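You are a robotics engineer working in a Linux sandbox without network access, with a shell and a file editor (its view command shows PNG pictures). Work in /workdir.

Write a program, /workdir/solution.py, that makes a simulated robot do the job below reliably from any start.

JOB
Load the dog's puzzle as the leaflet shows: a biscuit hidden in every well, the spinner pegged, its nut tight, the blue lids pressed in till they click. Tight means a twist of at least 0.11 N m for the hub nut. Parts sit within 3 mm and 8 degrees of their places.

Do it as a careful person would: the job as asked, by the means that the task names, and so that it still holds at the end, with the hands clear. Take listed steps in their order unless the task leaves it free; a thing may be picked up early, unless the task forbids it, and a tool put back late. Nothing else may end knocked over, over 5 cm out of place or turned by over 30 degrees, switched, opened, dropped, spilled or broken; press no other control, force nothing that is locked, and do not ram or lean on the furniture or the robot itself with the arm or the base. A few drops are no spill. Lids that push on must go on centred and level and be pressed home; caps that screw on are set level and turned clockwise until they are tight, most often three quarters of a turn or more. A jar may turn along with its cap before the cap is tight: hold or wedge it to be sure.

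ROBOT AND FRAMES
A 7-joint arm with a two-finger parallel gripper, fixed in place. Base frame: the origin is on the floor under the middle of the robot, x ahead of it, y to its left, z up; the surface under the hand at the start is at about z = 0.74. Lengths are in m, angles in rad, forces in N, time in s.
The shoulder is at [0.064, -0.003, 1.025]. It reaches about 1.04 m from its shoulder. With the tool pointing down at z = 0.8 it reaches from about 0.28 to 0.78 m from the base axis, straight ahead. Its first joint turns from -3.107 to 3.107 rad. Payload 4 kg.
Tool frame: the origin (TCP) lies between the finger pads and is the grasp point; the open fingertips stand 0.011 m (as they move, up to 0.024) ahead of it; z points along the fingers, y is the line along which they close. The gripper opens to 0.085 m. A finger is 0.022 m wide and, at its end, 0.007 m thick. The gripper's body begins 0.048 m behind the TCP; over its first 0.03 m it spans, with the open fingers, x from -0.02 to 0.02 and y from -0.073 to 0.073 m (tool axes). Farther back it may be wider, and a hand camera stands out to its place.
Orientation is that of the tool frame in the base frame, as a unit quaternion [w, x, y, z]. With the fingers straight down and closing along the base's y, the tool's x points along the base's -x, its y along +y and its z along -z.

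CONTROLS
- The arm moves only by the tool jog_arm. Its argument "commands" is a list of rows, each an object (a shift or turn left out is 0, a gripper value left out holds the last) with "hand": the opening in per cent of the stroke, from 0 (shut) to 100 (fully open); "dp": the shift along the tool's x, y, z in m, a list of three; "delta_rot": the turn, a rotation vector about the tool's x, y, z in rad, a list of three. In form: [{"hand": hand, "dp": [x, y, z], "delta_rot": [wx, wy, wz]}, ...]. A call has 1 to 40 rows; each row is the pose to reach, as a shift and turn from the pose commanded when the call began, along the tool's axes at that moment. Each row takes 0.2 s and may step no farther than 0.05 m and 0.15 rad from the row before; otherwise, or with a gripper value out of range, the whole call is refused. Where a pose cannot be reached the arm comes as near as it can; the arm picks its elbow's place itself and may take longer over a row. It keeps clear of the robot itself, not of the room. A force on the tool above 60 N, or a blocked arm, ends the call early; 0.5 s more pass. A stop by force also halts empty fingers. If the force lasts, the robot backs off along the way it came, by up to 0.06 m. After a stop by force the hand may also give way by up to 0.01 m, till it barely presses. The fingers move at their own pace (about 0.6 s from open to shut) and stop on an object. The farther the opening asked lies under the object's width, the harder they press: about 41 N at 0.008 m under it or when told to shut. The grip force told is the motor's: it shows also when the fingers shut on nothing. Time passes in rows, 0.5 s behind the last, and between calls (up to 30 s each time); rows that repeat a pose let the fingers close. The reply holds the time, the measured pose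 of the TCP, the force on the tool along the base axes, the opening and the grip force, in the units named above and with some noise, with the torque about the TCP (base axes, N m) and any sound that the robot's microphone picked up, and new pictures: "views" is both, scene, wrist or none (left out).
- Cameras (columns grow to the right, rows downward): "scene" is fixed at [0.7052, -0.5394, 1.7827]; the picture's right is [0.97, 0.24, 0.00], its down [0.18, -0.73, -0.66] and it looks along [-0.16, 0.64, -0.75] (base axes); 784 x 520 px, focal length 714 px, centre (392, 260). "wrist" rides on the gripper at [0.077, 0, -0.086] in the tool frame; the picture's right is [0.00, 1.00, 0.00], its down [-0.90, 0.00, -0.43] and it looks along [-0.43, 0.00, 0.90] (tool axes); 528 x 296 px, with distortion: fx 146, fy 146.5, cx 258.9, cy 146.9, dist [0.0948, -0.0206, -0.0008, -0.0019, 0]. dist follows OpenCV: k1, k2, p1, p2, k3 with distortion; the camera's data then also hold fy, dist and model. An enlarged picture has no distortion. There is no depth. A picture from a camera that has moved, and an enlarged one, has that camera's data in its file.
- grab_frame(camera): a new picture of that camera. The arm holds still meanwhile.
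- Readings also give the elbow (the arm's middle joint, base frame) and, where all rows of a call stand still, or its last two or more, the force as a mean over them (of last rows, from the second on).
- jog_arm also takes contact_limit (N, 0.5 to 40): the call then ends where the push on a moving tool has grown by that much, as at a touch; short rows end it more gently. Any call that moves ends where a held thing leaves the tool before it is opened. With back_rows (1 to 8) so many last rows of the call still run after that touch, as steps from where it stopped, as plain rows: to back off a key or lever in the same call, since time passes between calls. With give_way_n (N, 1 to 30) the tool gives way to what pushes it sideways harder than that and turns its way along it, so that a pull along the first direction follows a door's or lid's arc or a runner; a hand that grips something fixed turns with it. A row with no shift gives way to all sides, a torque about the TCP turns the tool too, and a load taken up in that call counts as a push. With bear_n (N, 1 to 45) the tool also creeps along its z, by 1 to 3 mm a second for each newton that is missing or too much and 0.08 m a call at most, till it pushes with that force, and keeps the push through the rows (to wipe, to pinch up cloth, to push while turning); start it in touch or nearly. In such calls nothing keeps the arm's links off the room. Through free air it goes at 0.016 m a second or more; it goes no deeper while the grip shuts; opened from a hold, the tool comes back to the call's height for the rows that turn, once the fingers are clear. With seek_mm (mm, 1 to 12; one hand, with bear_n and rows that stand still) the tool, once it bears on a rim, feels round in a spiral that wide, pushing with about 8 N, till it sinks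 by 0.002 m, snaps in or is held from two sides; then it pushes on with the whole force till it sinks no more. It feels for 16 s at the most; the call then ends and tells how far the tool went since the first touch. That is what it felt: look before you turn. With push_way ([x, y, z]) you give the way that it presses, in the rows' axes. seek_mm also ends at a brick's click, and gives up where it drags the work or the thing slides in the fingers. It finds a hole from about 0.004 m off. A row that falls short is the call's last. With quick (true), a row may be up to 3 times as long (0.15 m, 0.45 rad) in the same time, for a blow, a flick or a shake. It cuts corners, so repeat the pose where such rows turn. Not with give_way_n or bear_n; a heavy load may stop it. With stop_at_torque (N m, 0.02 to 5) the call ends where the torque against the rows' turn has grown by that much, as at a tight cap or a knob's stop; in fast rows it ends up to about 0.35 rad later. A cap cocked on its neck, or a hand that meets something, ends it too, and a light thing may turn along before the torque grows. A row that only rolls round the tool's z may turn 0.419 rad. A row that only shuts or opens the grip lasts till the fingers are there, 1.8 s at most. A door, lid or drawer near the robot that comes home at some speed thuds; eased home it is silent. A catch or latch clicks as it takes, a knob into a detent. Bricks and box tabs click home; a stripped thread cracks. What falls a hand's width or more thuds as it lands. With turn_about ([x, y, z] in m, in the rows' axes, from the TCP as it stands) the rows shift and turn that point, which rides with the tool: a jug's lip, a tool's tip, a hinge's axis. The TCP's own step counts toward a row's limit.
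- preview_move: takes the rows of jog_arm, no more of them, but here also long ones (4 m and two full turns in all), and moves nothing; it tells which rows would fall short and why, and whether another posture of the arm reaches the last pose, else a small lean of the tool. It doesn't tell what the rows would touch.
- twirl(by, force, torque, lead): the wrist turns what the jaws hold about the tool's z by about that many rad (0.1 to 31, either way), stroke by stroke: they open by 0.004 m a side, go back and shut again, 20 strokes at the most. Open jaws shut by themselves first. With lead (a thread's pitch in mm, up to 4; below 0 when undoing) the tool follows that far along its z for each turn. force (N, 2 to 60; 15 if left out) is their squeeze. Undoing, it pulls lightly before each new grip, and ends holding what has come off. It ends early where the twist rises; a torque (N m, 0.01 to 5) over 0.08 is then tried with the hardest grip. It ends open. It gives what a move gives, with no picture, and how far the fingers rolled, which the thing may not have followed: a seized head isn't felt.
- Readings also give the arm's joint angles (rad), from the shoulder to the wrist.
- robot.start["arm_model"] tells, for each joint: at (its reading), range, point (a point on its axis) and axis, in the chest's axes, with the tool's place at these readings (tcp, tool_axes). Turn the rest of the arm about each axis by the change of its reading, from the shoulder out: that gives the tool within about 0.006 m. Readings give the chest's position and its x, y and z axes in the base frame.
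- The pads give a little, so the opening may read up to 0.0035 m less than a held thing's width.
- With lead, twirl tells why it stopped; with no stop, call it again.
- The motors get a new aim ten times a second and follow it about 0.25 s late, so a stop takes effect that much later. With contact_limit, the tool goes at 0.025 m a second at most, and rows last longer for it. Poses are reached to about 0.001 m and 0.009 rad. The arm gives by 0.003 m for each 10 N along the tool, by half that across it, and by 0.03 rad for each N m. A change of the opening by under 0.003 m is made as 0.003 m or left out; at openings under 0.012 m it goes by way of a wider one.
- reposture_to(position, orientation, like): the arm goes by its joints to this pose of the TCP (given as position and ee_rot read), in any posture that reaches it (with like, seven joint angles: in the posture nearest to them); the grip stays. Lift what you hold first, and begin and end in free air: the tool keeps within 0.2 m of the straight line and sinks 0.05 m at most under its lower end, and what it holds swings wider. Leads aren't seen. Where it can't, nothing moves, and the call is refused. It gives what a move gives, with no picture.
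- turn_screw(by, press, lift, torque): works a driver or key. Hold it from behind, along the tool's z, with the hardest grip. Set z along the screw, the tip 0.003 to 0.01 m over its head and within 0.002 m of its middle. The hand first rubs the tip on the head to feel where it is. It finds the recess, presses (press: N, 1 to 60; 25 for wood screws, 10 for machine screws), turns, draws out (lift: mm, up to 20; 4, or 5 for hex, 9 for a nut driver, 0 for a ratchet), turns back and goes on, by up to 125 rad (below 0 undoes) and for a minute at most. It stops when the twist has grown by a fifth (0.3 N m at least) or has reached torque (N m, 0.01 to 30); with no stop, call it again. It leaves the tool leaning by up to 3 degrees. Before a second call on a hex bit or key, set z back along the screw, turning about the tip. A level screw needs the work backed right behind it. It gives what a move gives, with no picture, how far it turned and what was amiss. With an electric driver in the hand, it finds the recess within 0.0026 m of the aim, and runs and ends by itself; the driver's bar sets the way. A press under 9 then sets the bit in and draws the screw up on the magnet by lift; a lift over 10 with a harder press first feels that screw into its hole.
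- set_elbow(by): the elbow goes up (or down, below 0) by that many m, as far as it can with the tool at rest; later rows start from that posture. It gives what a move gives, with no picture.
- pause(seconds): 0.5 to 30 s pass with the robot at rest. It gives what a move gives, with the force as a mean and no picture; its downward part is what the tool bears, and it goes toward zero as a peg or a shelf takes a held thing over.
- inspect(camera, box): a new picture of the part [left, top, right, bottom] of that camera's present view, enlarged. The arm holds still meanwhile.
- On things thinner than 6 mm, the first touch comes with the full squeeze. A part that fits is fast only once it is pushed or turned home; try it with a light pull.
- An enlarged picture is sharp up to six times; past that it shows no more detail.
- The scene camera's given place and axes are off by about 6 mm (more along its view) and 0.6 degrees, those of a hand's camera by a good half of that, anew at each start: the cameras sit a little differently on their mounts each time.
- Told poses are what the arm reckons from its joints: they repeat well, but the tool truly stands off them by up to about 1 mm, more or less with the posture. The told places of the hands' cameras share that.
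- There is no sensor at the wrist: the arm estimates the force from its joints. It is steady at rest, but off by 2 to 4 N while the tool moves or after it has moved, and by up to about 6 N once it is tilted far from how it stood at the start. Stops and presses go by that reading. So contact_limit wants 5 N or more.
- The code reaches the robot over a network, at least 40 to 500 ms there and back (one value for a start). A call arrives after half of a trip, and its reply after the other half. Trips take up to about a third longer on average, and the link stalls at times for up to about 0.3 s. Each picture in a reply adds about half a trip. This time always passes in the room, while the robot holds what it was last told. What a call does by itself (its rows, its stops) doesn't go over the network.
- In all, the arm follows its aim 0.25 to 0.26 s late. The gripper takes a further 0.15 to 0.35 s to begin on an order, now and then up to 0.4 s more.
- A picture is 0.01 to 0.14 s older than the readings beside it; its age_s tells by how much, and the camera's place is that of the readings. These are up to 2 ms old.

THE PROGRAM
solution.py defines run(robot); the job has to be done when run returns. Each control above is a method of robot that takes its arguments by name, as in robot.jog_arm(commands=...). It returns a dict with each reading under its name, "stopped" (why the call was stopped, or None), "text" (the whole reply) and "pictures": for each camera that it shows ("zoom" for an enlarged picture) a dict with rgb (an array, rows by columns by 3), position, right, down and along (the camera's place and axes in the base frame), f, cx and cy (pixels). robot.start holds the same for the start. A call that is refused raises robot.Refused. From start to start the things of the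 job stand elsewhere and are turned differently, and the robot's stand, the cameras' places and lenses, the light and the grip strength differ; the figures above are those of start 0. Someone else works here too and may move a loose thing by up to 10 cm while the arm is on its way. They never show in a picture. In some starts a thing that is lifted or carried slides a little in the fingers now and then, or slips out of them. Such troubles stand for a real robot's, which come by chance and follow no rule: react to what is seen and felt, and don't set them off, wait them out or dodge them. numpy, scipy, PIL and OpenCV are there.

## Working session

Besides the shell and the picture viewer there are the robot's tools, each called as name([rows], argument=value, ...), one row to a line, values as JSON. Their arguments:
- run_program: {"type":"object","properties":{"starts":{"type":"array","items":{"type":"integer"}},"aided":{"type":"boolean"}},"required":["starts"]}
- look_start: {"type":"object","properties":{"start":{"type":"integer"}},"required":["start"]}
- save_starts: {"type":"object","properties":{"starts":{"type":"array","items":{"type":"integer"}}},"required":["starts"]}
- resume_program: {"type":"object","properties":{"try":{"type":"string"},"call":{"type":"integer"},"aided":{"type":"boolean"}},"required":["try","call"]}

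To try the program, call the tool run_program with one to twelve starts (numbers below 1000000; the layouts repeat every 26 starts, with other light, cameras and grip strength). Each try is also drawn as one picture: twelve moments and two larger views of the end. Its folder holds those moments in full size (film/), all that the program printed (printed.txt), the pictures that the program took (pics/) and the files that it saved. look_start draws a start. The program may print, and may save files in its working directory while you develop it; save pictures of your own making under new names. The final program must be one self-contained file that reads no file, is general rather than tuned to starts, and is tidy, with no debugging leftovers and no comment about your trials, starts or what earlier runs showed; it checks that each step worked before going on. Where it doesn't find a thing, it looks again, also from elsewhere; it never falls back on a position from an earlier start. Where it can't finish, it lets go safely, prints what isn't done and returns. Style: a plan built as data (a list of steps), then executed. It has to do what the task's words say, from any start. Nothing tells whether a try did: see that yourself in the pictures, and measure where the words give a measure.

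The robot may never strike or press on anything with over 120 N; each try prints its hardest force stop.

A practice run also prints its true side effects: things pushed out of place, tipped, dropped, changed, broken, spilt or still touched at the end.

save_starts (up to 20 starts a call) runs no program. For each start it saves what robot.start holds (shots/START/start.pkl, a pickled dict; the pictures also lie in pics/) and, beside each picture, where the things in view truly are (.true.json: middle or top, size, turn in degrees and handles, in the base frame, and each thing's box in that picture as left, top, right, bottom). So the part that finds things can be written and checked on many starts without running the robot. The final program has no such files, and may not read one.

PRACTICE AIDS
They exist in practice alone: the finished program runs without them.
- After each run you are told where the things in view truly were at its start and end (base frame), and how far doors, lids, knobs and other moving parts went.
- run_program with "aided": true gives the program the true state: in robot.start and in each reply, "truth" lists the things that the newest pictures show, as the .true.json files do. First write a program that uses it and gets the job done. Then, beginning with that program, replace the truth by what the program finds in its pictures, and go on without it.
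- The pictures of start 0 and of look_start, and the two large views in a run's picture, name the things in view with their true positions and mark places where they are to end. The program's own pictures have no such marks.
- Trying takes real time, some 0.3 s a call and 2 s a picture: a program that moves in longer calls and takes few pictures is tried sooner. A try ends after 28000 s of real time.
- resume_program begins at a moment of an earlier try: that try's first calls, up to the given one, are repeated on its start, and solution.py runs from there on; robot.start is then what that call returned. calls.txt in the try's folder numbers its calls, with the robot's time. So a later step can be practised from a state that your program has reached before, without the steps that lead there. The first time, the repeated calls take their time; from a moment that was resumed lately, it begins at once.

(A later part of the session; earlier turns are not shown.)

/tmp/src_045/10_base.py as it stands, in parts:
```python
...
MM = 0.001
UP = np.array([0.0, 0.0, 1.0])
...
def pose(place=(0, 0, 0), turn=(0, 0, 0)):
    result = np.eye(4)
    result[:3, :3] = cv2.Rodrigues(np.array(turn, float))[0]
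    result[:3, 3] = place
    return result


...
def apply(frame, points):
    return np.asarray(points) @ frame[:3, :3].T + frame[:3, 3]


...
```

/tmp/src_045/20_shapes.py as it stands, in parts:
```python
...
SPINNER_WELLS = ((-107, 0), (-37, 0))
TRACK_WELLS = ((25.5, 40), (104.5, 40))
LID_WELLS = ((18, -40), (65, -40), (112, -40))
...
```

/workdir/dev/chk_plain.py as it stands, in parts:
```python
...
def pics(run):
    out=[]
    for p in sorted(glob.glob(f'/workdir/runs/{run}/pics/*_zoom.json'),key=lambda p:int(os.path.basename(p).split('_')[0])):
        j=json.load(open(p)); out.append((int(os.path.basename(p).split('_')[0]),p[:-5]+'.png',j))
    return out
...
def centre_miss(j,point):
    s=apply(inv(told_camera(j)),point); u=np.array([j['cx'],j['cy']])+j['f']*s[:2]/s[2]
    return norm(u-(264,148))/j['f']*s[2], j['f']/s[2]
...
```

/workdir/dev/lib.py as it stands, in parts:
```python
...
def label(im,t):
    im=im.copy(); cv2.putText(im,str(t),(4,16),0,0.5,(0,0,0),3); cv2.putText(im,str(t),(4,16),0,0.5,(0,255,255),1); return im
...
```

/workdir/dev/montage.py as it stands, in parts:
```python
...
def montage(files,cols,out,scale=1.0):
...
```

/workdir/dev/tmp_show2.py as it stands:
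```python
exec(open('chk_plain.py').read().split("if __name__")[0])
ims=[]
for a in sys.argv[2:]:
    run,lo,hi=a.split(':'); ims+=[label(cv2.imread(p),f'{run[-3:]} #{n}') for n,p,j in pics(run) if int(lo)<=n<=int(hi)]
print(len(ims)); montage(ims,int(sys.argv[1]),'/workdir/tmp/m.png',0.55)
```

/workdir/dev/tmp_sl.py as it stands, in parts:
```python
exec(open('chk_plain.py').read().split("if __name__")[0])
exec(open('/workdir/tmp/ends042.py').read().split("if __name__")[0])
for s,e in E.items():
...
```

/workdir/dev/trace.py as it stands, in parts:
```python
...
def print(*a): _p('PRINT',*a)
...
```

run_program(starts=[152,153,154,155,156,157,158,159,160,161,162,163])

```text
start 152: the program ran to its end; ended at 1001 s after 546 calls; force stops 0; side effects: none; picture: runs/045_start152/film.png
truly, at the start (base frame, m): dog puzzle board middle [0.615, 0.245, 0.774], turned -46.0 degrees; dog biscuit middle [0.374, 0.53, 0.747], turned 72.0 degrees; dog biscuit middle [0.434, 0.168, 0.747], turned 109.0 degrees; dog biscuit middle [0.479, 0.54, 0.747], turned 99.0 degrees; dog biscuit middle [0.348, 0.19, 0.747], turned 132.0 degrees; dog biscuit middle [0.455, 0.341, 0.747], turned 74.0 degrees; dog biscuit middle [0.337, 0.364, 0.753], turned 93.0 degrees; dog biscuit middle [0.502, 0.051, 0.747], turned -99.0 degrees; spinner lid middle [0.806, 0.076, 0.752], turned -6.0 degrees; lock peg middle [0.701, 0.018, 0.761], turned 138.0 degrees; square slider middle [0.671, -0.064, 0.755], turned 136.0 degrees; square slider middle [0.769, -0.064, 0.755], turned 179.0 degrees; hub nut middle [0.569, 0.056, 0.748], turned 46.0 degrees; pop lid middle [0.618, 0.022, 0.755], turned -145.0 degrees; pop lid middle [0.431, 0.065, 0.755], turned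 -179.0 degrees; pop lid middle [0.404, 0.249, 0.755], turned -140.0 degrees
truly, at the end (base frame, m): dog puzzle board middle [0.615, 0.246, 0.774], turned -46.0 degrees; spinner lid middle [0.564, 0.297, 0.787], turned -45.0 degrees; lock peg middle [0.537, 0.271, 0.779], turned 160.0 degrees; square slider middle [0.661, 0.255, 0.782], turned 134.0 degrees; square slider middle [0.717, 0.199, 0.782], turned -136.0 degrees; hub nut middle [0.565, 0.297, 0.808], turned 70.0 degrees; pop lid middle [0.665, 0.137, 0.782], turned -140.0 degrees; pop lid middle [0.599, 0.205, 0.782], turned -165.0 degrees; pop lid middle [0.632, 0.171, 0.782], turned -175.0 degrees; serving slate middle [0.337, 0.347, 0.743], turned -46.0 degrees; leaflet middle [0.809, 0.397, 0.873], turned -39.0 degrees
put a biscuit into track well 1: the biscuit is not where it was seen
The puzzle is loaded.

start 153: the program ran to its end; ended at 1098 s after 576 calls; force stops 0; side effects: none; picture: runs/045_start153/film.png
truly, at the start (base frame, m): dog puzzle board middle [0.55, 0.442, 0.774], turned -38.0 degrees; dog biscuit middle [0.19, 0.474, 0.747], turned 32.0 degrees; dog biscuit middle [0.383, 0.264, 0.747], turned -90.0 degrees; dog biscuit middle [0.319, 0.415, 0.747], turned -96.0 degrees; dog biscuit middle [0.413, 0.584, 0.753], turned -117.0 degrees; dog biscuit middle [0.485, 0.657, 0.747], turned -35.0 degrees; dog biscuit middle [0.247, 0.496, 0.753], turned -60.0 degrees; dog biscuit middle [0.289, 0.474, 0.753], turned -49.0 degrees; spinner lid middle [0.71, 0.261, 0.752], turned -35.0 degrees; lock peg middle [0.539, 0.221, 0.761], turned 28.0 degrees; square slider middle [0.419, 0.335, 0.755], turned 172.0 degrees; square slider middle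 [0.475, 0.252, 0.755], turned -165.0 degrees; hub nut middle [0.686, 0.091, 0.748], turned -70.0 degrees; pop lid middle [0.265, 0.39, 0.755], turned 59.0 degrees; pop lid middle [0.384, 0.401, 0.755], turned -125.0 degrees; pop lid middle [0.813, 0.198, 0.755], turned 77.0 degrees
truly, at the end (base frame, m): dog puzzle board middle [0.549, 0.442, 0.774], turned -38.0 degrees; spinner lid middle [0.492, 0.486, 0.787], turned -37.0 degrees; lock peg middle [0.47, 0.456, 0.779], turned 52.0 degrees; square slider middle [0.594, 0.459, 0.782], turned 142.0 degrees; square slider middle [0.657, 0.41, 0.782], turned -127.0 degrees; hub nut middle [0.492, 0.486, 0.808], turned -35.0 degrees; pop lid middle [0.539, 0.4, 0.782], turned 41.0 degrees; pop lid middle [0.576, 0.371, 0.782], turned -163.0 degrees; pop lid middle [0.614, 0.342, 0.782], turned 41.0 degrees; serving slate middle [0.341, 0.551, 0.743], turned -44.0 degrees
press blue lid 3 in: the blue lid has slipped out of the fingers
The puzzle is loaded.

start 154: the program ran to its end; ended at 1086 s after 641 calls; force stops 0; side effects: none; picture: runs/045_start154/film.png
truly, at the start (base frame, m): dog puzzle board middle [0.534, 0.404, 0.774], turned -39.0 degrees; dog biscuit middle [0.434, 0.566, 0.749], turned 147.0 degrees; dog biscuit middle [0.381, 0.612, 0.751], turned 89.0 degrees; dog biscuit middle [0.24, 0.47, 0.753], turned -74.0 degrees; dog biscuit middle [0.356, 0.544, 0.753], turned 76.0 degrees; dog biscuit middle [0.202, 0.549, 0.747], turned 71.0 degrees; dog biscuit middle [0.138, 0.475, 0.747], turned 76.0 degrees; dog biscuit middle [0.272, 0.438, 0.753], turned 142.0 degrees; spinner lid middle [0.7, 0.228, 0.752], turned -87.0 degrees; lock peg middle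 [0.704, 0.046, 0.761], turned 45.0 degrees; square slider middle [0.598, 0.148, 0.755], turned -55.0 degrees; square slider middle [0.662, 0.009, 0.755], turned 133.0 degrees; hub nut middle [0.449, 0.202, 0.748], turned -67.0 degrees; pop lid middle [0.29, 0.328, 0.755], turned 77.0 degrees; pop lid middle [0.352, 0.259, 0.755], turned 42.0 degrees; pop lid middle [0.542, 0.191, 0.755], turned 6.0 degrees
truly, at the end (base frame, m): dog puzzle board middle [0.534, 0.404, 0.774], turned -39.0 degrees; spinner lid middle [0.479, 0.449, 0.787], turned -38.0 degrees; lock peg middle [0.455, 0.419, 0.779], turned 97.0 degrees; square slider middle [0.58, 0.419, 0.782], turned -39.0 degrees; square slider middle [0.641, 0.369, 0.782], turned 141.0 degrees; hub nut middle [0.478, 0.449, 0.808], turned -50.0 degrees; pop lid middle [0.523, 0.361, 0.782], turned 68.0 degrees; pop lid middle [0.597, 0.302, 0.782], turned 14.0 degrees; pop lid middle [0.56, 0.332, 0.782], turned -3.0 degrees; serving slate middle [0.304, 0.516, 0.743], turned -45.0 degrees; leaflet middle [0.676, 0.601, 0.873], turned -48.0 degrees
put the spinner on its stud: the spinner is not where it was seen
The puzzle is loaded.

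start 155: the program ran to its end; ended at 1107 s after 538 calls; force stops 0; side effects: none; picture: runs/045_start155/film.png
truly, at the start (base frame, m): dog puzzle board middle [0.47, 0.502, 0.774], turned -48.0 degrees; dog biscuit middle [0.156, 0.554, 0.747], turned -123.0 degrees; dog biscuit middle [0.331, 0.783, 0.751], turned -146.0 degrees; dog biscuit middle [0.159, 0.703, 0.747], turned -155.0 degrees; dog biscuit middle [0.339, 0.866, 0.747], turned -35.0 degrees; dog biscuit middle [0.325, 0.733, 0.753], turned -47.0 degrees; dog biscuit middle [0.073, 0.609, 0.747], turned -175.0 degrees; dog biscuit middle [0.213, 0.602, 0.753], turned -147.0 degrees; spinner lid middle [0.709, 0.39, 0.752], turned 116.0 degrees; lock peg middle [0.477, 0.215, 0.761], turned -101.0 degrees; square slider middle [0.393, 0.359, 0.755], turned -76.0 degrees; square slider middle [0.565, 0.181, 0.755], turned -153.0 degrees; hub nut middle [0.552, 0.318, 0.748], turned -146.0 degrees; pop lid middle [0.329, 0.433, 0.755], turned 178.0 degrees; pop lid middle [0.224, 0.493, 0.755], turned -92.0 degrees; pop lid middle [0.598, 0.271, 0.755], turned -97.0 degrees
truly, at the end (base frame, m): dog puzzle board middle [0.47, 0.502, 0.774], turned -48.0 degrees; spinner lid middle [0.422, 0.556, 0.787], turned -47.0 degrees; lock peg middle [0.394, 0.531, 0.779], turned -68.0 degrees; square slider middle [0.517, 0.511, 0.782], turned -48.0 degrees; square slider middle [0.57, 0.452, 0.782], turned -137.0 degrees; hub nut middle [0.421, 0.556, 0.808], turned -83.0 degrees; pop lid middle [0.484, 0.427, 0.782], turned -161.0 degrees; pop lid middle [0.515, 0.393, 0.782], turned -120.0 degrees; pop lid middle [0.452, 0.462, 0.782], turned -77.0 degrees;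 serving slate middle [0.289, 0.658, 0.743], turned -39.0 degrees
put a biscuit into lid well 1: the biscuit is not where it was seen
The puzzle is loaded.

start 156: the program ran to its end; ended at 1017 s after 512 calls; force stops 0; side effects: none; picture: runs/045_start156/film.png
truly, at the start (base frame, m): dog puzzle board middle [0.543, 0.39, 0.774], turned 140.0 degrees; dog biscuit middle [0.412, 0.284, 0.747], turned 138.0 degrees; dog biscuit middle [0.378, 0.496, 0.751], turned -134.0 degrees; dog biscuit middle [0.251, 0.503, 0.753], turned 18.0 degrees; dog biscuit middle [0.379, 0.635, 0.753], turned 10.0 degrees; dog biscuit middle [0.42, 0.345, 0.747], turned -129.0 degrees; spinner lid middle [0.797, 0.258, 0.752], turned 150.0 degrees; lock peg middle [0.49, 0.253, 0.761], turned -168.0 degrees; square slider middle [0.354, 0.384, 0.755], turned -117.0 degrees; square slider middle [0.649, 0.148, 0.755], turned 168.0 degrees; hub nut middle [0.563, 0.134, 0.748], turned -145.0 degrees; pop lid middle [0.354, 0.252, 0.755], turned -84.0 degrees; pop lid middle [0.582, 0.002, 0.755], turned -130.0 degrees; green jar lid middle [0.707, -0.043, 0.754], turned 45.0 degrees; glass weight middle [0.785, 0.028, 0.754], turned -45.0 degrees; red jar lid middle [0.774, -0.11, 0.754], turned 45.0 degrees
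truly, at the end (base frame, m): dog puzzle board middle [0.543, 0.39, 0.774], turned 140.0 degrees; spinner lid middle [0.597, 0.343, 0.787], turned 140.0 degrees; lock peg middle [0.622, 0.373, 0.779], turned -168.0 degrees; square slider middle [0.498, 0.376, 0.782], turned -129.0 degrees; square slider middle [0.437, 0.428, 0.782], turned -131.0 degrees; hub nut middle [0.598, 0.343, 0.808], turned -129.0 degrees; pop lid middle [0.484, 0.493, 0.782], turned -75.0 degrees; pop lid middle [0.555, 0.432, 0.782], turned 22.0 degrees; pop lid middle [0.519, 0.462, 0.782], turned -81.0 degrees; leaflet middle [0.659, 0.583, 0.873], turned -44.0 degrees; serving slate middle [0.321, 0.543, 0.743], turned -55.0 degrees
cover track well 2 with a slider: the slider was short of its well
The puzzle is loaded.

start 157: the program ran to its end; ended at 1052 s after 554 calls; force stops 0; side effects: none; picture: runs/045_start157/film.png
truly, at the start (base frame, m): dog puzzle board middle [0.612, 0.21, 0.774], turned -91.0 degrees; dog biscuit middle [0.404, 0.23, 0.747], turned -44.0 degrees; dog biscuit middle [0.421, 0.477, 0.753], turned -41.0 degrees; dog biscuit middle [0.445, 0.316, 0.747], turned 168.0 degrees; dog biscuit middle [0.408, 0.389, 0.747], turned 164.0 degrees; dog biscuit middle [0.72, 0.502, 0.747], turned 73.0 degrees; dog biscuit middle [0.476, 0.612, 0.747], turned -168.0 degrees; dog biscuit middle [0.692, 0.583, 0.747], turned 147.0 degrees; spinner lid middle [0.606, -0.042, 0.752], turned -30.0 degrees; lock peg middle [0.409, 0.048, 0.761], turned -152.0 degrees; square slider middle [0.383, 0.124, 0.755], turned -103.0 degrees; square slider middle [0.413, -0.063, 0.755], turned 100.0 degrees; hub nut middle [0.752, -0.012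, 0.748], turned -80.0 degrees; pop lid middle [0.486, 0.389, 0.755], turned 150.0 degrees; pop lid middle [0.48, 0.24, 0.755], turned 56.0 degrees; pop lid middle [0.486, 0.142, 0.755], turned -87.0 degrees
truly, at the end (base frame, m): dog puzzle board middle [0.612, 0.211, 0.774], turned -91.0 degrees; spinner lid middle [0.614, 0.283, 0.787], turned -92.0 degrees; lock peg middle [0.576, 0.283, 0.779], turned -122.0 degrees; square slider middle [0.651, 0.184, 0.782], turned -91.0 degrees; square slider middle [0.651, 0.104, 0.782], turned 89.0 degrees; hub nut middle [0.614, 0.283, 0.808], turned 47.0 degrees; pop lid middle [0.572, 0.193, 0.782], turned 128.0 degrees; pop lid middle [0.571, 0.146, 0.782], turned 64.0 degrees; pop lid middle [0.57, 0.099, 0.782], turned -68.0 degrees; leaflet middle [0.849, 0.244, 0.873], turned -92.0 degrees
put the spinner on its stud: the spinner is not where it was seen
The puzzle is loaded.

start 158: the program ran to its end; ended at 987 s after 473 calls; force stops 0; side effects: none; picture: runs/045_start158/film.png
truly, at the start (base frame, m): dog puzzle board middle [0.61, 0.322, 0.774], turned -38.0 degrees; dog biscuit middle [0.291, 0.509, 0.747], turned 37.0 degrees; dog biscuit middle [0.264, 0.43, 0.752], turned -119.0 degrees; dog biscuit middle [0.324, 0.3, 0.747], turned 44.0 degrees; dog biscuit middle [0.529, 0.205, 0.747], turned 137.0 degrees; dog biscuit middle [0.277, 0.324, 0.747], turned 1.0 degrees; dog biscuit middle [0.376, 0.474, 0.753], turned 126.0 degrees; dog biscuit middle [0.39, 0.415, 0.753], turned 22.0 degrees; spinner lid middle [0.862, 0.212, 0.752], turned -18.0 degrees; lock peg middle [0.445, 0.224, 0.761], turned 4.0 degrees; square slider middle [0.673, -0.003,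 0.755], turned -6.0 degrees; square slider middle [0.733, 0.117, 0.755], turned 43.0 degrees; hub nut middle [0.602, 0.057, 0.748], turned -128.0 degrees; pop lid middle [0.399, 0.272, 0.755], turned -97.0 degrees; pop lid middle [0.502, 0.146, 0.755], turned -29.0 degrees; pop lid middle [0.692, -0.088, 0.755], turned 160.0 degrees
truly, at the end (base frame, m): dog puzzle board middle [0.611, 0.322, 0.774], turned -37.0 degrees; spinner lid middle [0.553, 0.366, 0.787], turned -37.0 degrees; lock peg middle [0.531, 0.336, 0.779], turned 6.0 degrees; square slider middle [0.655, 0.339, 0.782], turned 53.0 degrees; square slider middle [0.718, 0.289, 0.782], turned 52.0 degrees; hub nut middle [0.553, 0.366, 0.808], turned -94.0 degrees; pop lid middle [0.638, 0.251, 0.782], turned -124.0 degrees; pop lid middle [0.675, 0.222, 0.782], turned -35.0 degrees; pop lid middle [0.6, 0.279, 0.782], turned -169.0 degrees; serving slate middle [0.375, 0.445, 0.743], turned -45.0 degrees; leaflet middle [0.729, 0.523, 0.873], turned -47.0 degrees
put a biscuit into spinner well 2: the biscuit is not where it was seen
The puzzle is loaded.

start 159: the program ran to its end; ended at 1004 s after 526 calls; force stops 0; side effects: none; picture: runs/045_start159/film.png
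truly, at the start (base frame, m): dog puzzle board middle [0.628, 0.444, 0.774], turned -39.0 degrees; dog biscuit middle [0.554, 0.655, 0.747], turned -30.0 degrees; dog biscuit middle [0.382, 0.618, 0.753], turned -15.0 degrees; dog biscuit middle [0.321, 0.461, 0.753], turned 161.0 degrees; dog biscuit middle [0.43, 0.74, 0.747], turned 24.0 degrees; dog biscuit middle [0.532, 0.331, 0.747], turned -11.0 degrees; dog biscuit middle [0.213, 0.519, 0.747], turned 138.0 degrees; dog biscuit middle [0.339, 0.508, 0.753], turned -44.0 degrees; spinner lid middle [0.845, 0.313, 0.752], turned 156.0 degrees; lock peg middle [0.388, 0.363, 0.761], turned -170.0 degrees; square slider middle [0.642, 0.139, 0.755], turned -1.0 degrees; square slider middle [0.686, 0.085, 0.755], turned 40.0 degrees; hub nut middle [0.493, 0.218, 0.748], turned -140.0 degrees; pop lid middle [0.418, 0.412, 0.755], turned -16.0 degrees; pop lid middle [0.7, 0.186, 0.755], turned -71.0 degrees; pop lid middle [0.575, 0.181, 0.755], turned 22.0 degrees
truly, at the end (base frame, m): dog puzzle board middle [0.629, 0.444, 0.774], turned -39.0 degrees; spinner lid middle [0.573, 0.489, 0.787], turned -39.0 degrees; lock peg middle [0.549, 0.46, 0.779], turned -178.0 degrees; square slider middle [0.735, 0.408, 0.782], turned 51.0 degrees; square slider middle [0.675, 0.459, 0.782], turned 51.0 degrees; hub nut middle [0.573, 0.49, 0.808], turned -155.0 degrees; pop lid middle [0.618, 0.402, 0.782], turned -36.0 degrees; pop lid middle [0.654, 0.372, 0.782], turned -80.0 degrees; pop lid middle [0.69, 0.342, 0.782], turned 14.0 degrees; serving slate middle [0.366, 0.572, 0.743], turned -45.0 degrees
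cover track well 1 with a slider: the slider is not where it was seen
cover track well 2 with a slider: the slider was short of its well
The puzzle is loaded.

start 160: the program ran to its end; ended at 979 s after 493 calls; force stops 0; side effects: none; picture: runs/045_start160/film.png
truly, at the start (base frame, m): dog puzzle board middle [0.591, 0.298, 0.774], turned -46.0 degrees; dog biscuit middle [0.644, 0.413, 0.747], turned 78.0 degrees; dog biscuit middle [0.202, 0.416, 0.747], turned -165.0 degrees; dog biscuit middle [0.419, 0.394, 0.752], turned -24.0 degrees; dog biscuit middle [0.406, 0.287, 0.747], turned 126.0 degrees; dog biscuit middle [0.316, 0.508, 0.747], turned -165.0 degrees; dog biscuit middle [0.515, 0.547, 0.747], turned 167.0 degrees; dog biscuit middle [0.295, 0.297, 0.747], turned -101.0 degrees; spinner lid middle [0.814, 0.16, 0.752], turned 142.0 degrees; lock peg middle [0.582, 0.031, 0.761], turned -24.0 degrees; square slider middle [0.701, 0.087, 0.755], turned -80.0 degrees; square slider middle [0.589, 0.109, 0.755], turned -40.0 degrees; hub nut middle [0.483, 0.129, 0.748], turned 111.0 degrees; pop lid middle [0.356, 0.267, 0.755], turned 50.0 degrees; pop lid middle [0.435, 0.164, 0.755], turned -48.0 degrees; pop lid middle [0.538, 0.157, 0.755], turned 156.0 degrees
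truly, at the end (base frame, m): dog puzzle board middle [0.591, 0.298, 0.774], turned -46.0 degrees; spinner lid middle [0.54, 0.35, 0.787], turned -45.0 degrees; lock peg middle [0.514, 0.323, 0.779], turned 10.0 degrees; square slider middle [0.637, 0.309, 0.782], turned -45.0 degrees; square slider middle [0.691, 0.252, 0.782], turned -46.0 degrees; hub nut middle [0.541, 0.35, 0.808], turned 140.0 degrees; pop lid middle [0.575, 0.258, 0.782], turned 36.0 degrees; pop lid middle [0.608, 0.224, 0.782], turned -65.0 degrees; pop lid middle [0.64, 0.19, 0.782], turned 140.0 degrees; serving slate middle [0.375, 0.445, 0.743], turned -45.0 degrees; leaflet middle [0.748, 0.515, 0.873], turned -45.0 degrees
The puzzle is loaded.

start 161: the program ran to its end; ended at 968 s after 467 calls; force stops 0; side effects: none; picture: runs/045_start161/film.png
truly, at the start (base frame, m): dog puzzle board middle [0.512, 0.332, 0.774], turned -51.0 degrees; dog biscuit middle [0.352, 0.233, 0.747], turned -154.0 degrees; dog biscuit middle [0.438, 0.521, 0.747], turned 114.0 degrees; dog biscuit middle [0.169, 0.366, 0.747], turned 105.0 degrees; dog biscuit middle [0.237, 0.382, 0.753], turned -177.0 degrees; dog biscuit middle [0.222, 0.507, 0.747], turned -154.0 degrees; dog biscuit middle [0.391, 0.619, 0.747], turned 11.0 degrees; dog biscuit middle [0.445, 0.651, 0.747], turned -100.0 degrees; spinner lid middle [0.838, 0.197, 0.752], turned 125.0 degrees; lock peg middle [0.615, -0.123, 0.761], turned -104.0 degrees; square slider middle [0.697, 0.132, 0.755], turned 110.0 degrees; square slider middle [0.674, -0.025, 0.755], turned 111.0 degrees; hub nut middle [0.778, 0.071, 0.748], turned 151.0 degrees; pop lid middle [0.381, 0.127, 0.755], turned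 178.0 degrees; pop lid middle [0.52, 0.056, 0.755], turned 134.0 degrees; pop lid middle [0.49, 0.145, 0.755], turned -179.0 degrees
truly, at the end (base frame, m): dog puzzle board middle [0.512, 0.333, 0.774], turned -51.0 degrees; spinner lid middle [0.467, 0.389, 0.787], turned -51.0 degrees; lock peg middle [0.437, 0.366, 0.779], turned -46.0 degrees; square slider middle [0.559, 0.339, 0.782], turned 129.0 degrees; square slider middle [0.608, 0.277, 0.782], turned 128.0 degrees; hub nut middle [0.467, 0.389, 0.808], turned -180.0 degrees; pop lid middle [0.492, 0.294, 0.782], turned -163.0 degrees; pop lid middle [0.521, 0.257, 0.782], turned 123.0 degrees; pop lid middle [0.551, 0.221, 0.782], turned 160.0 degrees; serving slate middle [0.304, 0.445, 0.743], turned -45.0 degrees; leaflet middle [0.684, 0.49, 0.873], turned -40.0 degrees
The puzzle is loaded.

start 162: the program ran to its end; ended at 1017 s after 487 calls; force stops 0; side effects: none; picture: runs/045_start162/film.png
truly, at the start (base frame, m): dog puzzle board middle [0.591, 0.384, 0.774], turned -40.0 degrees; dog biscuit middle [0.398, 0.596, 0.753], turned -88.0 degrees; dog biscuit middle [0.391, 0.682, 0.747], turned -78.0 degrees; dog biscuit middle [0.408, 0.363, 0.747], turned 94.0 degrees; dog biscuit middle [0.258, 0.459, 0.751], turned -39.0 degrees; dog biscuit middle [0.376, 0.274, 0.747], turned -41.0 degrees; dog biscuit middle [0.354, 0.636, 0.747], turned 175.0 degrees; dog biscuit middle [0.344, 0.489, 0.753], turned -75.0 degrees; spinner lid middle [0.816, 0.191, 0.752], turned -166.0 degrees; lock peg middle [0.502, 0.194, 0.761], turned -102.0 degrees; square slider middle [0.536, 0.242, 0.755], turned 38.0 degrees; square slider middle [0.47, 0.282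, 0.755], turned -108.0 degrees; hub nut middle [0.627, 0.156, 0.748], turned 89.0 degrees; pop lid middle [0.427, 0.218, 0.755], turned 78.0 degrees; pop lid middle [0.347, 0.339, 0.755], turned 125.0 degrees; pop lid middle [0.547, 0.118, 0.755], turned -44.0 degrees
truly, at the end (base frame, m): dog puzzle board middle [0.591, 0.384, 0.774], turned -40.0 degrees; spinner lid middle [0.536, 0.43, 0.787], turned -40.0 degrees; lock peg middle [0.512, 0.401, 0.779], turned -82.0 degrees; square slider middle [0.637, 0.399, 0.782], turned 50.0 degrees; square slider middle [0.697, 0.348, 0.782], turned -130.0 degrees; hub nut middle [0.536, 0.43, 0.808], turned 113.0 degrees; pop lid middle [0.58, 0.342, 0.782], turned 77.0 degrees; pop lid middle [0.652, 0.282, 0.782], turned 86.0 degrees; pop lid middle [0.616, 0.312, 0.782], turned -43.0 degrees; garden room light switch middle [0.28, 0.611, 1.206], turned to 25.0 degrees (shut -25.0, open 25.0); serving slate middle [0.375, 0.516, 0.743], turned -45.0 degrees; leaflet middle [0.703, 0.595, 0.873], turned -42.0 degrees
truly, parts that move: garden room light switch turns from -25 (shut) to 25 (open) degrees: 25 at the start, 25 to 25 on the way, 25 at the end
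The puzzle is loaded.

start 163: the program ran to its end; ended at 1066 s after 561 calls; force stops 0; side effects: none; picture: runs/045_start163/film.png
truly, at the start (base frame, m): dog puzzle board middle [0.657, 0.093, 0.774], turned -82.0 degrees; dog biscuit middle [0.423, 0.405, 0.747], turned -125.0 degrees; dog biscuit middle [0.426, 0.349, 0.747], turned 138.0 degrees; dog biscuit middle [0.612, 0.305, 0.753], turned 51.0 degrees; dog biscuit middle [0.735, 0.388, 0.747], turned -112.0 degrees; dog biscuit middle [0.743, 0.318, 0.747], turned -143.0 degrees; dog biscuit middle [0.543, 0.442, 0.747], turned -159.0 degrees; dog biscuit middle [0.438, 0.235, 0.747], turned 169.0 degrees; spinner lid middle [0.705, -0.216, 0.752], turned 1.0 degrees; lock peg middle [0.499, -0.094, 0.761], turned 95.0 degrees; square slider middle [0.481, 0.011, 0.755], turned -127.0 degrees; square slider middle [0.457, -0.147, 0.755], turned 161.0 degrees; hub nut middle [0.523, 0.136, 0.748], turned 14.0 degrees; pop lid middle [0.505, 0.23, 0.755], turned -177.0 degrees; pop lid middle [0.455, 0.128, 0.755], turned 153.0 degrees; pop lid middle [0.801, -0.103, 0.755], turned 110.0 degrees
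truly, at the end (base frame, m): dog puzzle board middle [0.658, 0.093, 0.774], turned -82.0 degrees; spinner lid middle [0.647, 0.164, 0.787], turned -82.0 degrees; lock peg middle [0.61, 0.159, 0.779], turned 123.0 degrees; square slider middle [0.712, -0.005, 0.782], turned -172.0 degrees; square slider middle [0.701, 0.073, 0.782], turned -172.0 degrees; hub nut middle [0.647, 0.164, 0.808], turned 11.0 degrees; pop lid middle [0.627, 0.023, 0.782], turned 122.0 degrees; pop lid middle [0.621, 0.069, 0.782], turned 141.0 degrees; pop lid middle [0.634, -0.024, 0.782], turned 128.0 degrees; serving slate middle [0.58, 0.35, 0.743], turned -90.0 degrees; leaflet middle [0.891, 0.199, 0.873], turned -94.0 degrees
The puzzle is loaded.
```

```bash
cd /workdir && python - <<'EOF'
src=open('tmp/ends042.py').read()
new='''E={
152:((.615,.246,-46),(.564,.297,-45),(.537,.271),[(.661,.255,134),(.717,.199,-136)],(.565,.297),[(.665,.137),(.599,.205),(.632,.171)]),
153:((.549,.442,-38),(.492,.486,-37),(.47,.456),[(.594,.459,142),(.657,.41,-127)],(.492,.486),[(.539,.4),(.576,.371),(.614,.342)]),
154:((.534,.404,-39),(.479,.449,-38),(.455,.419),[(.58,.419,-39),(.641,.369,141)],(.478,.449),[(.523,.361),(.597,.302),(.56,.332)]),
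155:((.47,.502,-48),(.422,.556,-47),(.394,.531),[(.517,.511,-48),(.57,.452,-137)],(.421,.556),[(.484,.427),(.515,.393),(.452,.462)]),
156:((.543,.39,140),(.597,.343,140),(.622,.373),[(.498,.376,-129),(.437,.428,-131)],(.598,.343),[(.484,.493),(.555,.432),(.519,.462)]),
157:((.612,.211,-91),(.614,.283,-92),(.576,.283),[(.651,.184,-91),(.651,.104,89)],(.614,.283),[(.572,.193),(.571,.146),(.57,.099)]),
158:((.611,.322,-37),(.553,.366,-37),(.531,.336),[(.655,.339,53),(.718,.289,52)],(.553,.366),[(.638,.251),(.675,.222),(.6,.279)]),
159:((.629,.444,-39),(.573,.489,-39),(.549,.46),[(.735,.408,51),(.675,.459,51)],(.573,.49),[(.618,.402),(.654,.372),(.69,.342)]),
160:((.591,.298,-46),(.54,.35,-45),(.514,.323),[(.637,.309,-45),(.691,.252,-46)],(.541,.35),[(.575,.258),(.608,.224),(.64,.19)]),
161:((.512,.333,-51),(.467,.389,-51),(.437,.366),[(.559,.339,129),(.608,.277,128)],(.467,.389),[(.492,.294),(.521,.257),(.551,.221)]),
162:((.591,.384,-40),(.536,.43,-40),(.512,.401),[(.637,.399,50),(.697,.348,-130)],(.536,.43),[(.58,.342),(.652,.282),(.616,.312)]),
163:((.658,.093,-82),(.647,.164,-82),(.61,.159),[(.712,-.005,-172),(.701,.073,-172)],(.647,.164),[(.627,.023),(.621,.069),(.634,-.024)]),
}
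'''
open('tmp/ends045.py','w').write(src[:src.index('E={')]+new+src[src.index("if __name__"):])
EOF
python tmp/ends045.py; cd dev; python chk_plain.py 045 && cp ../tmp/m.png ../tmp/wells045.png; python tmp_show2.py 6 045_start153:490:576; cd ..; md5sum solution.py runs/045_start152/solution.py
```

```text
152 mm [1.3 0.8 0.8 0.7 0.7 1.2 0.4 0.8] max 1.3 deg [1, 0, 0]
153 mm [0.4 1.2 0.4 1.2 1.3 0.7 0.7 1.4] max 1.4 deg [1, 0, 1]
154 mm [1.  1.2 0.3 1.  0.7 0.6 1.2 0.7] max 1.2 deg [1, 0, 0]
155 mm [0.5 1.  1.  1.2 1.  0.2 1.  0.3] max 1.2 deg [1, 0, 1]
156 mm [1.4 0.6 0.7 0.4 1.5 1.1 0.2 0.4] max 1.5 deg [0, 1, -1]
157 mm [0.7 1.  0.7 1.  2.  0.8 0.7 0.7] max 2.0 deg [-1, 0, 0]
158 mm [0.8 1.1 0.8 0.6 2.1 0.8 1.5 1.3] max 2.1 deg [0, 0, -1]
159 mm [0.3 0.3 0.7 1.4 1.  0.5 0.3 1. ] max 1.4 deg [0, 0, 0]
160 mm [1.  0.5 0.2 1.6 1.9 0.8 0.8 0.4] max 1.9 deg [1, 1, 0]
161 mm [0.3 1.  0.3 0.7 0.9 0.3 0.9 0.5] max 1.0 deg [0, 0, -1]
162 mm [0.3 0.6 0.3 1.1 0.6 0.9 1.1 1. ] max 1.1 deg [0, 0, 0]
163 mm [1.  0.3 1.  0.2 0.4 0.4 0.6 0.5] max 1.0 deg [0, 0, 0]
24
81649cd65fdeee44082f983c2347cf33  solution.py
81649cd65fdeee44082f983c2347cf33  runs/045_start152/solution.py
```

View /workdir/tmp/wells045.png

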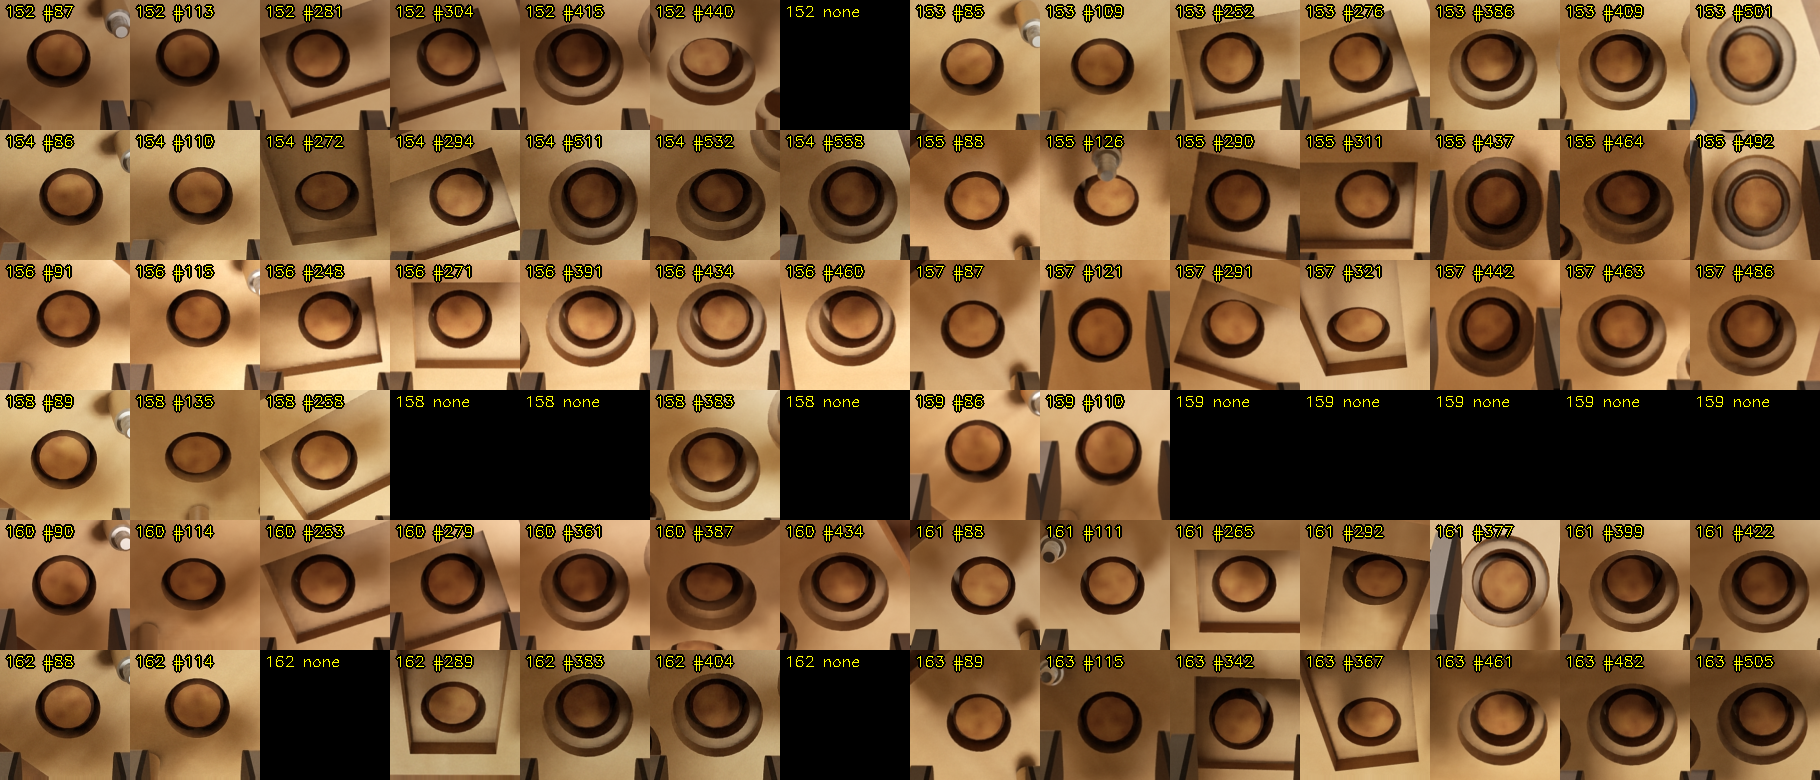

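View /workdir/tmp/m.png

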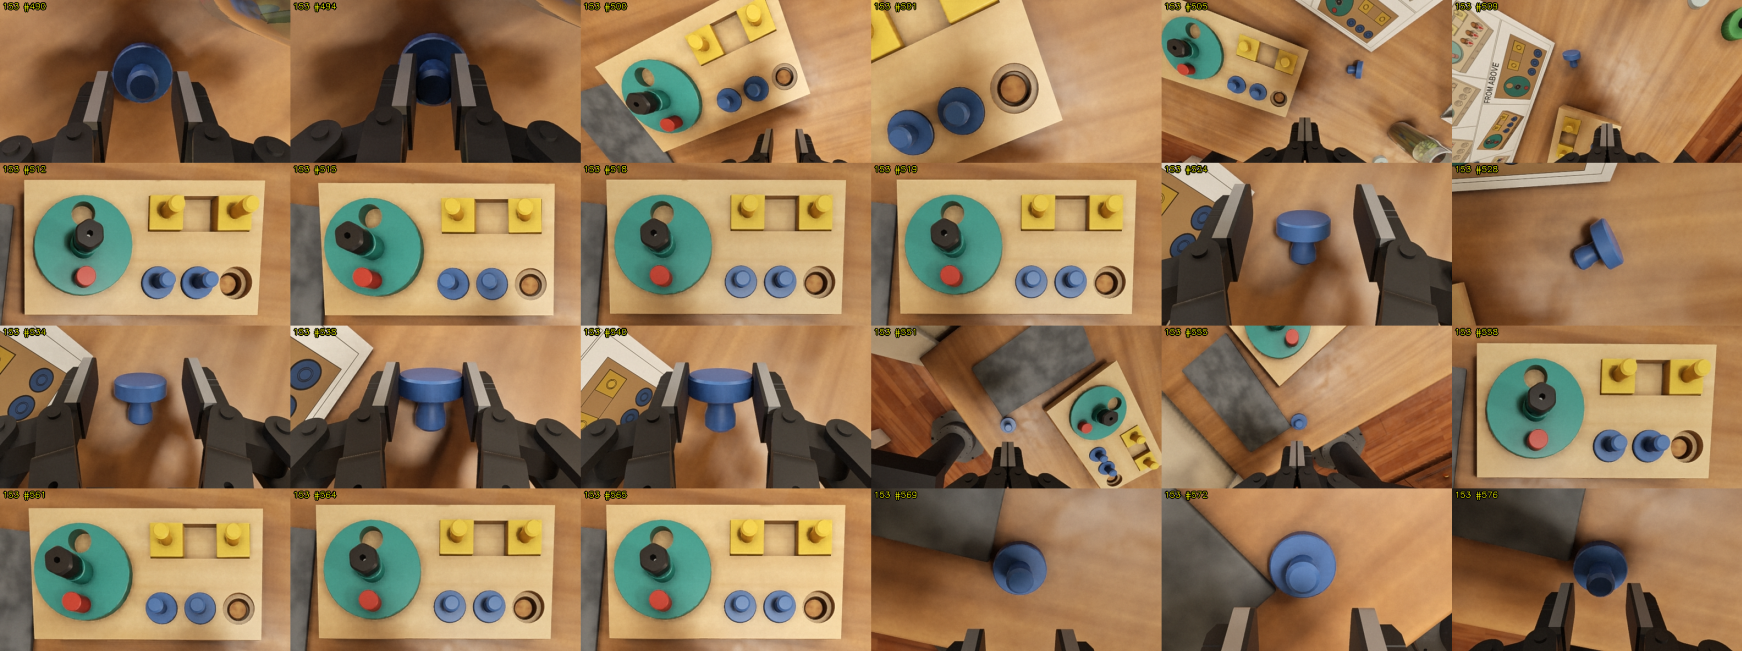

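```bash
cd /workdir; md5sum solution.py; cat dev/chk_plain.py; echo ------; cat dev/tmp_show2.py; ls runs | tail -15
```

```text
81649cd65fdeee44082f983c2347cf33  solution.py
exec(open('lib.py').read())
def pics(run):
    out=[]
    for p in sorted(glob.glob(f'/workdir/runs/{run}/pics/*_zoom.json'),key=lambda p:int(os.path.basename(p).split('_')[0])):
        j=json.load(open(p)); out.append((int(os.path.basename(p).split('_')[0]),p[:-5]+'.png',j))
    return out
def view_of(entry):
    n,p,j=entry
    return View(dict(rgb=cv2.imread(p)[...,::-1],**j),Mount(told_camera(j)))
def centre_miss(j,point):
    s=apply(inv(told_camera(j)),point); u=np.array([j['cx'],j['cy']])+j['f']*s[:2]/s[2]
    return norm(u-(264,148))/j['f']*s[2], j['f']/s[2]
def cut(entry,point,half=0.03,size=130,text=''):
    v=view_of(entry); c=v.project(point); h=int(v.scale(point)*half)
    return label(cv2.resize(cv2.getRectSubPix(bgr(v),(2*h,2*h),(float(c[0]),float(c[1]))),(size,size),interpolation=cv2.INTER_AREA),text)
def wells(run,b):
    board=pose((b[0],b[1],0.7737),(0,0,np.radians(b[2]))); P=pics(run); ims=[]
    for well,level in [(w,-16) for w in SPINNER_WELLS]+[(w,-24) for w in TRACK_WELLS+LID_WELLS]:
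        top=apply(board,np.array([*well,level+15])*MM); mid=top-7.5*MM*UP; cands=[]
        for e in P:
            miss,scale=centre_miss(e[2],mid)
            if miss<0.012 and scale>2000:
                v=view_of(e); part=refit(Part(BISCUIT,shifted(board@pose(np.array([*well,level])*MM),0*UP)),[v],4*MM,2*MM,0.02,top_matcher)
                if part.share>0.6 and has_colour(part,[v]) and fills_seat(part,v,board): cands.append(e)
        ims.append(cut(cands[-1],top,text=f'{run[-3:]} #{cands[-1][0]}') if cands else label(np.zeros((130,130,3),np.uint8),run[-3:]+' none'))
    return ims
if __name__=='__main__':
    tag=sys.argv[1]; exec(open(f'/workdir/tmp/ends{tag}.py').read().split("if __name__")[0])
    ims=[]
    for s in E: ims+=wells(f'{tag}_start{s}',E[s][0])
    montage(ims,14,'/workdir/tmp/m.png',1.0)
------
exec(open('chk_plain.py').read().split("if __name__")[0])
ims=[]
for a in sys.argv[2:]:
    run,lo,hi=a.split(':'); ims+=[label(cv2.imread(p),f'{run[-3:]} #{n}') for n,p,j in pics(run) if int(lo)<=n<=int(hi)]
print(len(ims)); montage(ims,int(sys.argv[1]),'/workdir/tmp/m.png',0.55)
042_start151
043_start107
044_start107
045_start152
045_start153
045_start154
045_start155
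045_start156
045_start157
045_start158
045_start159
045_start160
045_start161
045_start162
045_start163
```

```bash
cd /workdir/dev; cat > chk_loose.py <<'EOF'
exec(open('chk_plain.py').read().split("if __name__")[0])
exec(open('/workdir/tmp/ends045.py').read().split("if __name__")[0])
ALL=[(w,-16) for w in SPINNER_WELLS]+[(w,-24) for w in TRACK_WELLS+LID_WELLS]
for s,ks in {152:[7],158:[4,5,7],159:[3,4,5,6,7],162:[3,7]}.items():
    b=E[s][0]; run=f'045_start{s}'
    board=pose((b[0],b[1],0.7737),(0,0,np.radians(b[2]))); P=pics(run)
    for k in ks:
        well,level=ALL[k-1]
        top=apply(board,np.array([*well,level+15])*MM); mid=top-7.5*MM*UP
        c=[(e[0],round(centre_miss(e[2],mid)[0]*1000,1),int(centre_miss(e[2],mid)[1])) for e in P if centre_miss(e[2],mid)[0]<0.022 and centre_miss(e[2],mid)[1]>1500]
        print(s,k,c)
EOF
python chk_loose.py
```

```text
152 7 [(463, np.float64(6.4), 3636)]
158 4 [(281, np.float64(2.2), 3307), (341, np.float64(12.2), 2000), (520, np.float64(10.5), 1654)]
158 5 [(362, np.float64(1.0), 3174), (404, np.float64(16.3), 1806)]
158 7 [(409, np.float64(14.4), 3354), (413, np.float64(2.3), 2870)]
159 3 [(273, np.float64(1.9), 3070), (342, np.float64(4.1), 1765), (568, np.float64(18.3), 1627)]
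159 4 [(293, np.float64(17.1), 2486), (299, np.float64(1.0), 3058), (381, np.float64(5.6), 1694), (395, np.float64(17.8), 1634), (572, np.float64(18.3), 1627)]
159 5 [(416, np.float64(5.6), 3166)]
159 6 [(442, np.float64(3.5), 3120)]
159 7 [(465, np.float64(9.3), 3402)]
162 3 [(257, np.float64(11.5), 3550), (319, np.float64(2.7), 1832), (530, np.float64(16.6), 1672)]
162 7 [(430, np.float64(8.7), 3263)]
```

```bash
cd /workdir/dev; cat > chk_loose2.py <<'EOF'
exec(open('chk_plain.py').read().split("if __name__")[0])
want=[(152,7,463),(158,4,281),(158,5,362),(158,7,413),(159,3,273),(159,4,299),(159,5,416),(159,6,442),(159,7,465),(162,3,257),(162,7,430)]
ims=[]
for s,k,n in want:
    e=[e for e in pics(f'045_start{s}') if e[0]==n][0]
    ims.append(label(cv2.imread(e[1]),f'{s} well {k} #{n}'))
montage(ims,3,'/workdir/tmp/m.png',0.9)
EOF
python chk_loose2.py
```

```text
(no output)
```

View /workdir/tmp/m.png

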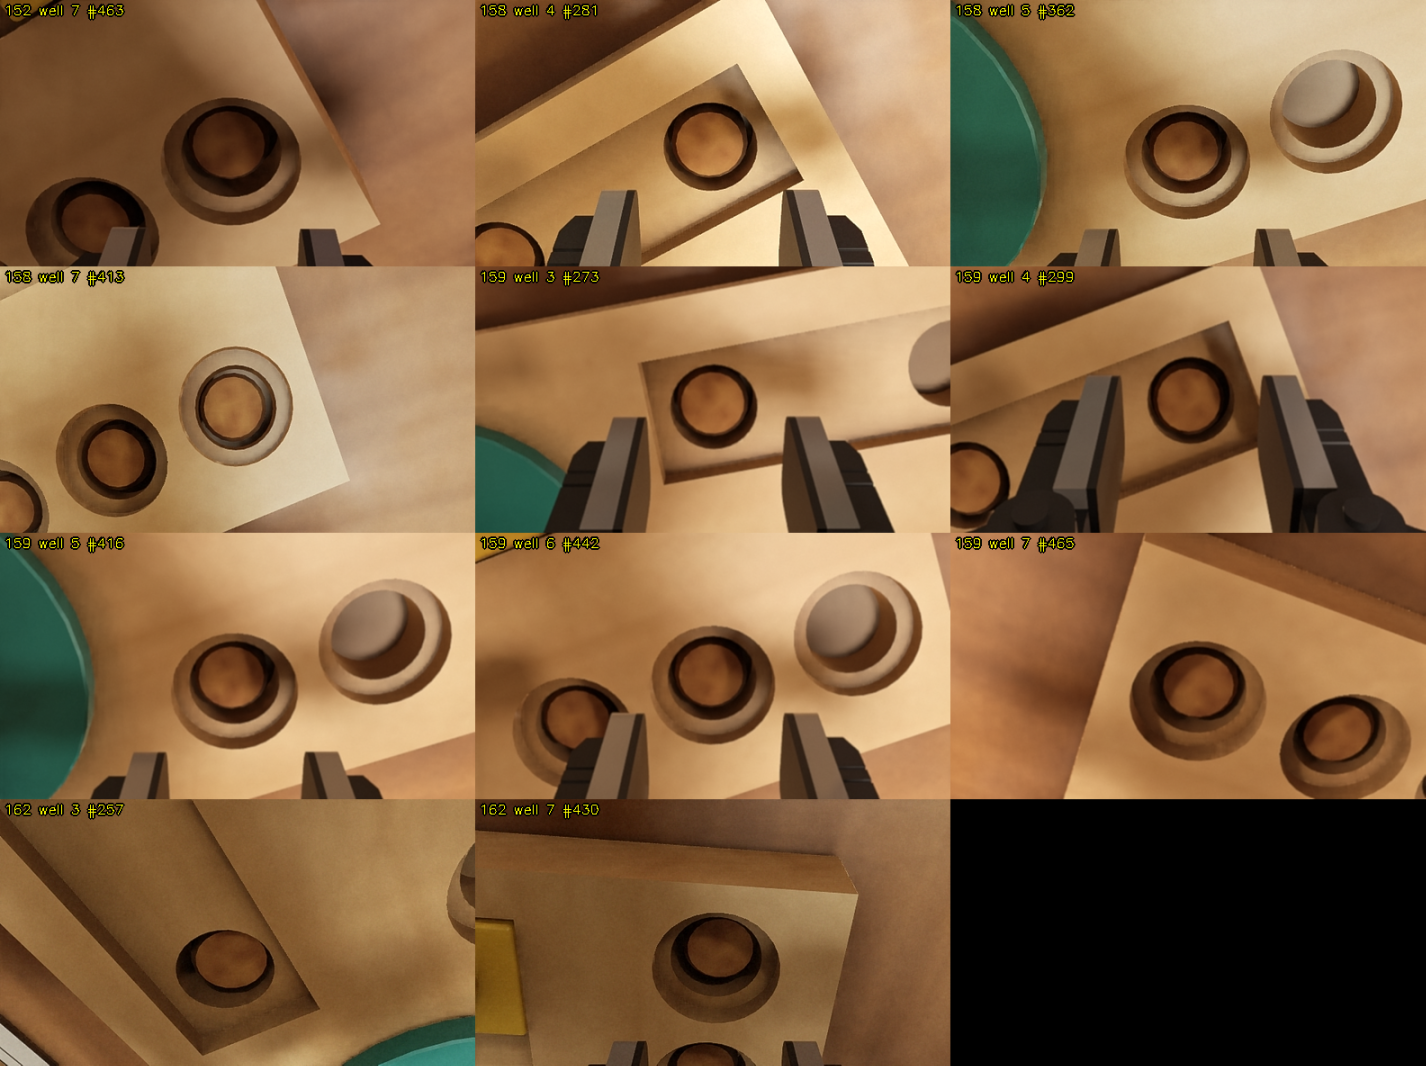

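```bash
cd /workdir; for s in $(seq 152 163); do echo "== $s"; cat runs/045_start$s/printed.txt; done; ls runs/045_start153; python -m py_compile solution.py && echo compiles; grep -nE "open\(|imread|imwrite|pickle|truth" solution.py | head
```

```text
== 152
put a biscuit into track well 1: the biscuit is not where it was seen
The puzzle is loaded.
== 153
press blue lid 3 in: the blue lid has slipped out of the fingers
The puzzle is loaded.
== 154
put the spinner on its stud: the spinner is not where it was seen
The puzzle is loaded.
== 155
put a biscuit into lid well 1: the biscuit is not where it was seen
The puzzle is loaded.
== 156
cover track well 2 with a slider: the slider was short of its well
The puzzle is loaded.
== 157
put the spinner on its stud: the spinner is not where it was seen
The puzzle is loaded.
== 158
put a biscuit into spinner well 2: the biscuit is not where it was seen
The puzzle is loaded.
== 159
cover track well 1 with a slider: the slider is not where it was seen
cover track well 2 with a slider: the slider was short of its well
The puzzle is loaded.
== 160
The puzzle is loaded.
== 161
The puzzle is loaded.
== 162
The puzzle is loaded.
== 163
The puzzle is loaded.
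calls.txt
film
film.png
pics
printed.txt
solution.py
compiles
```

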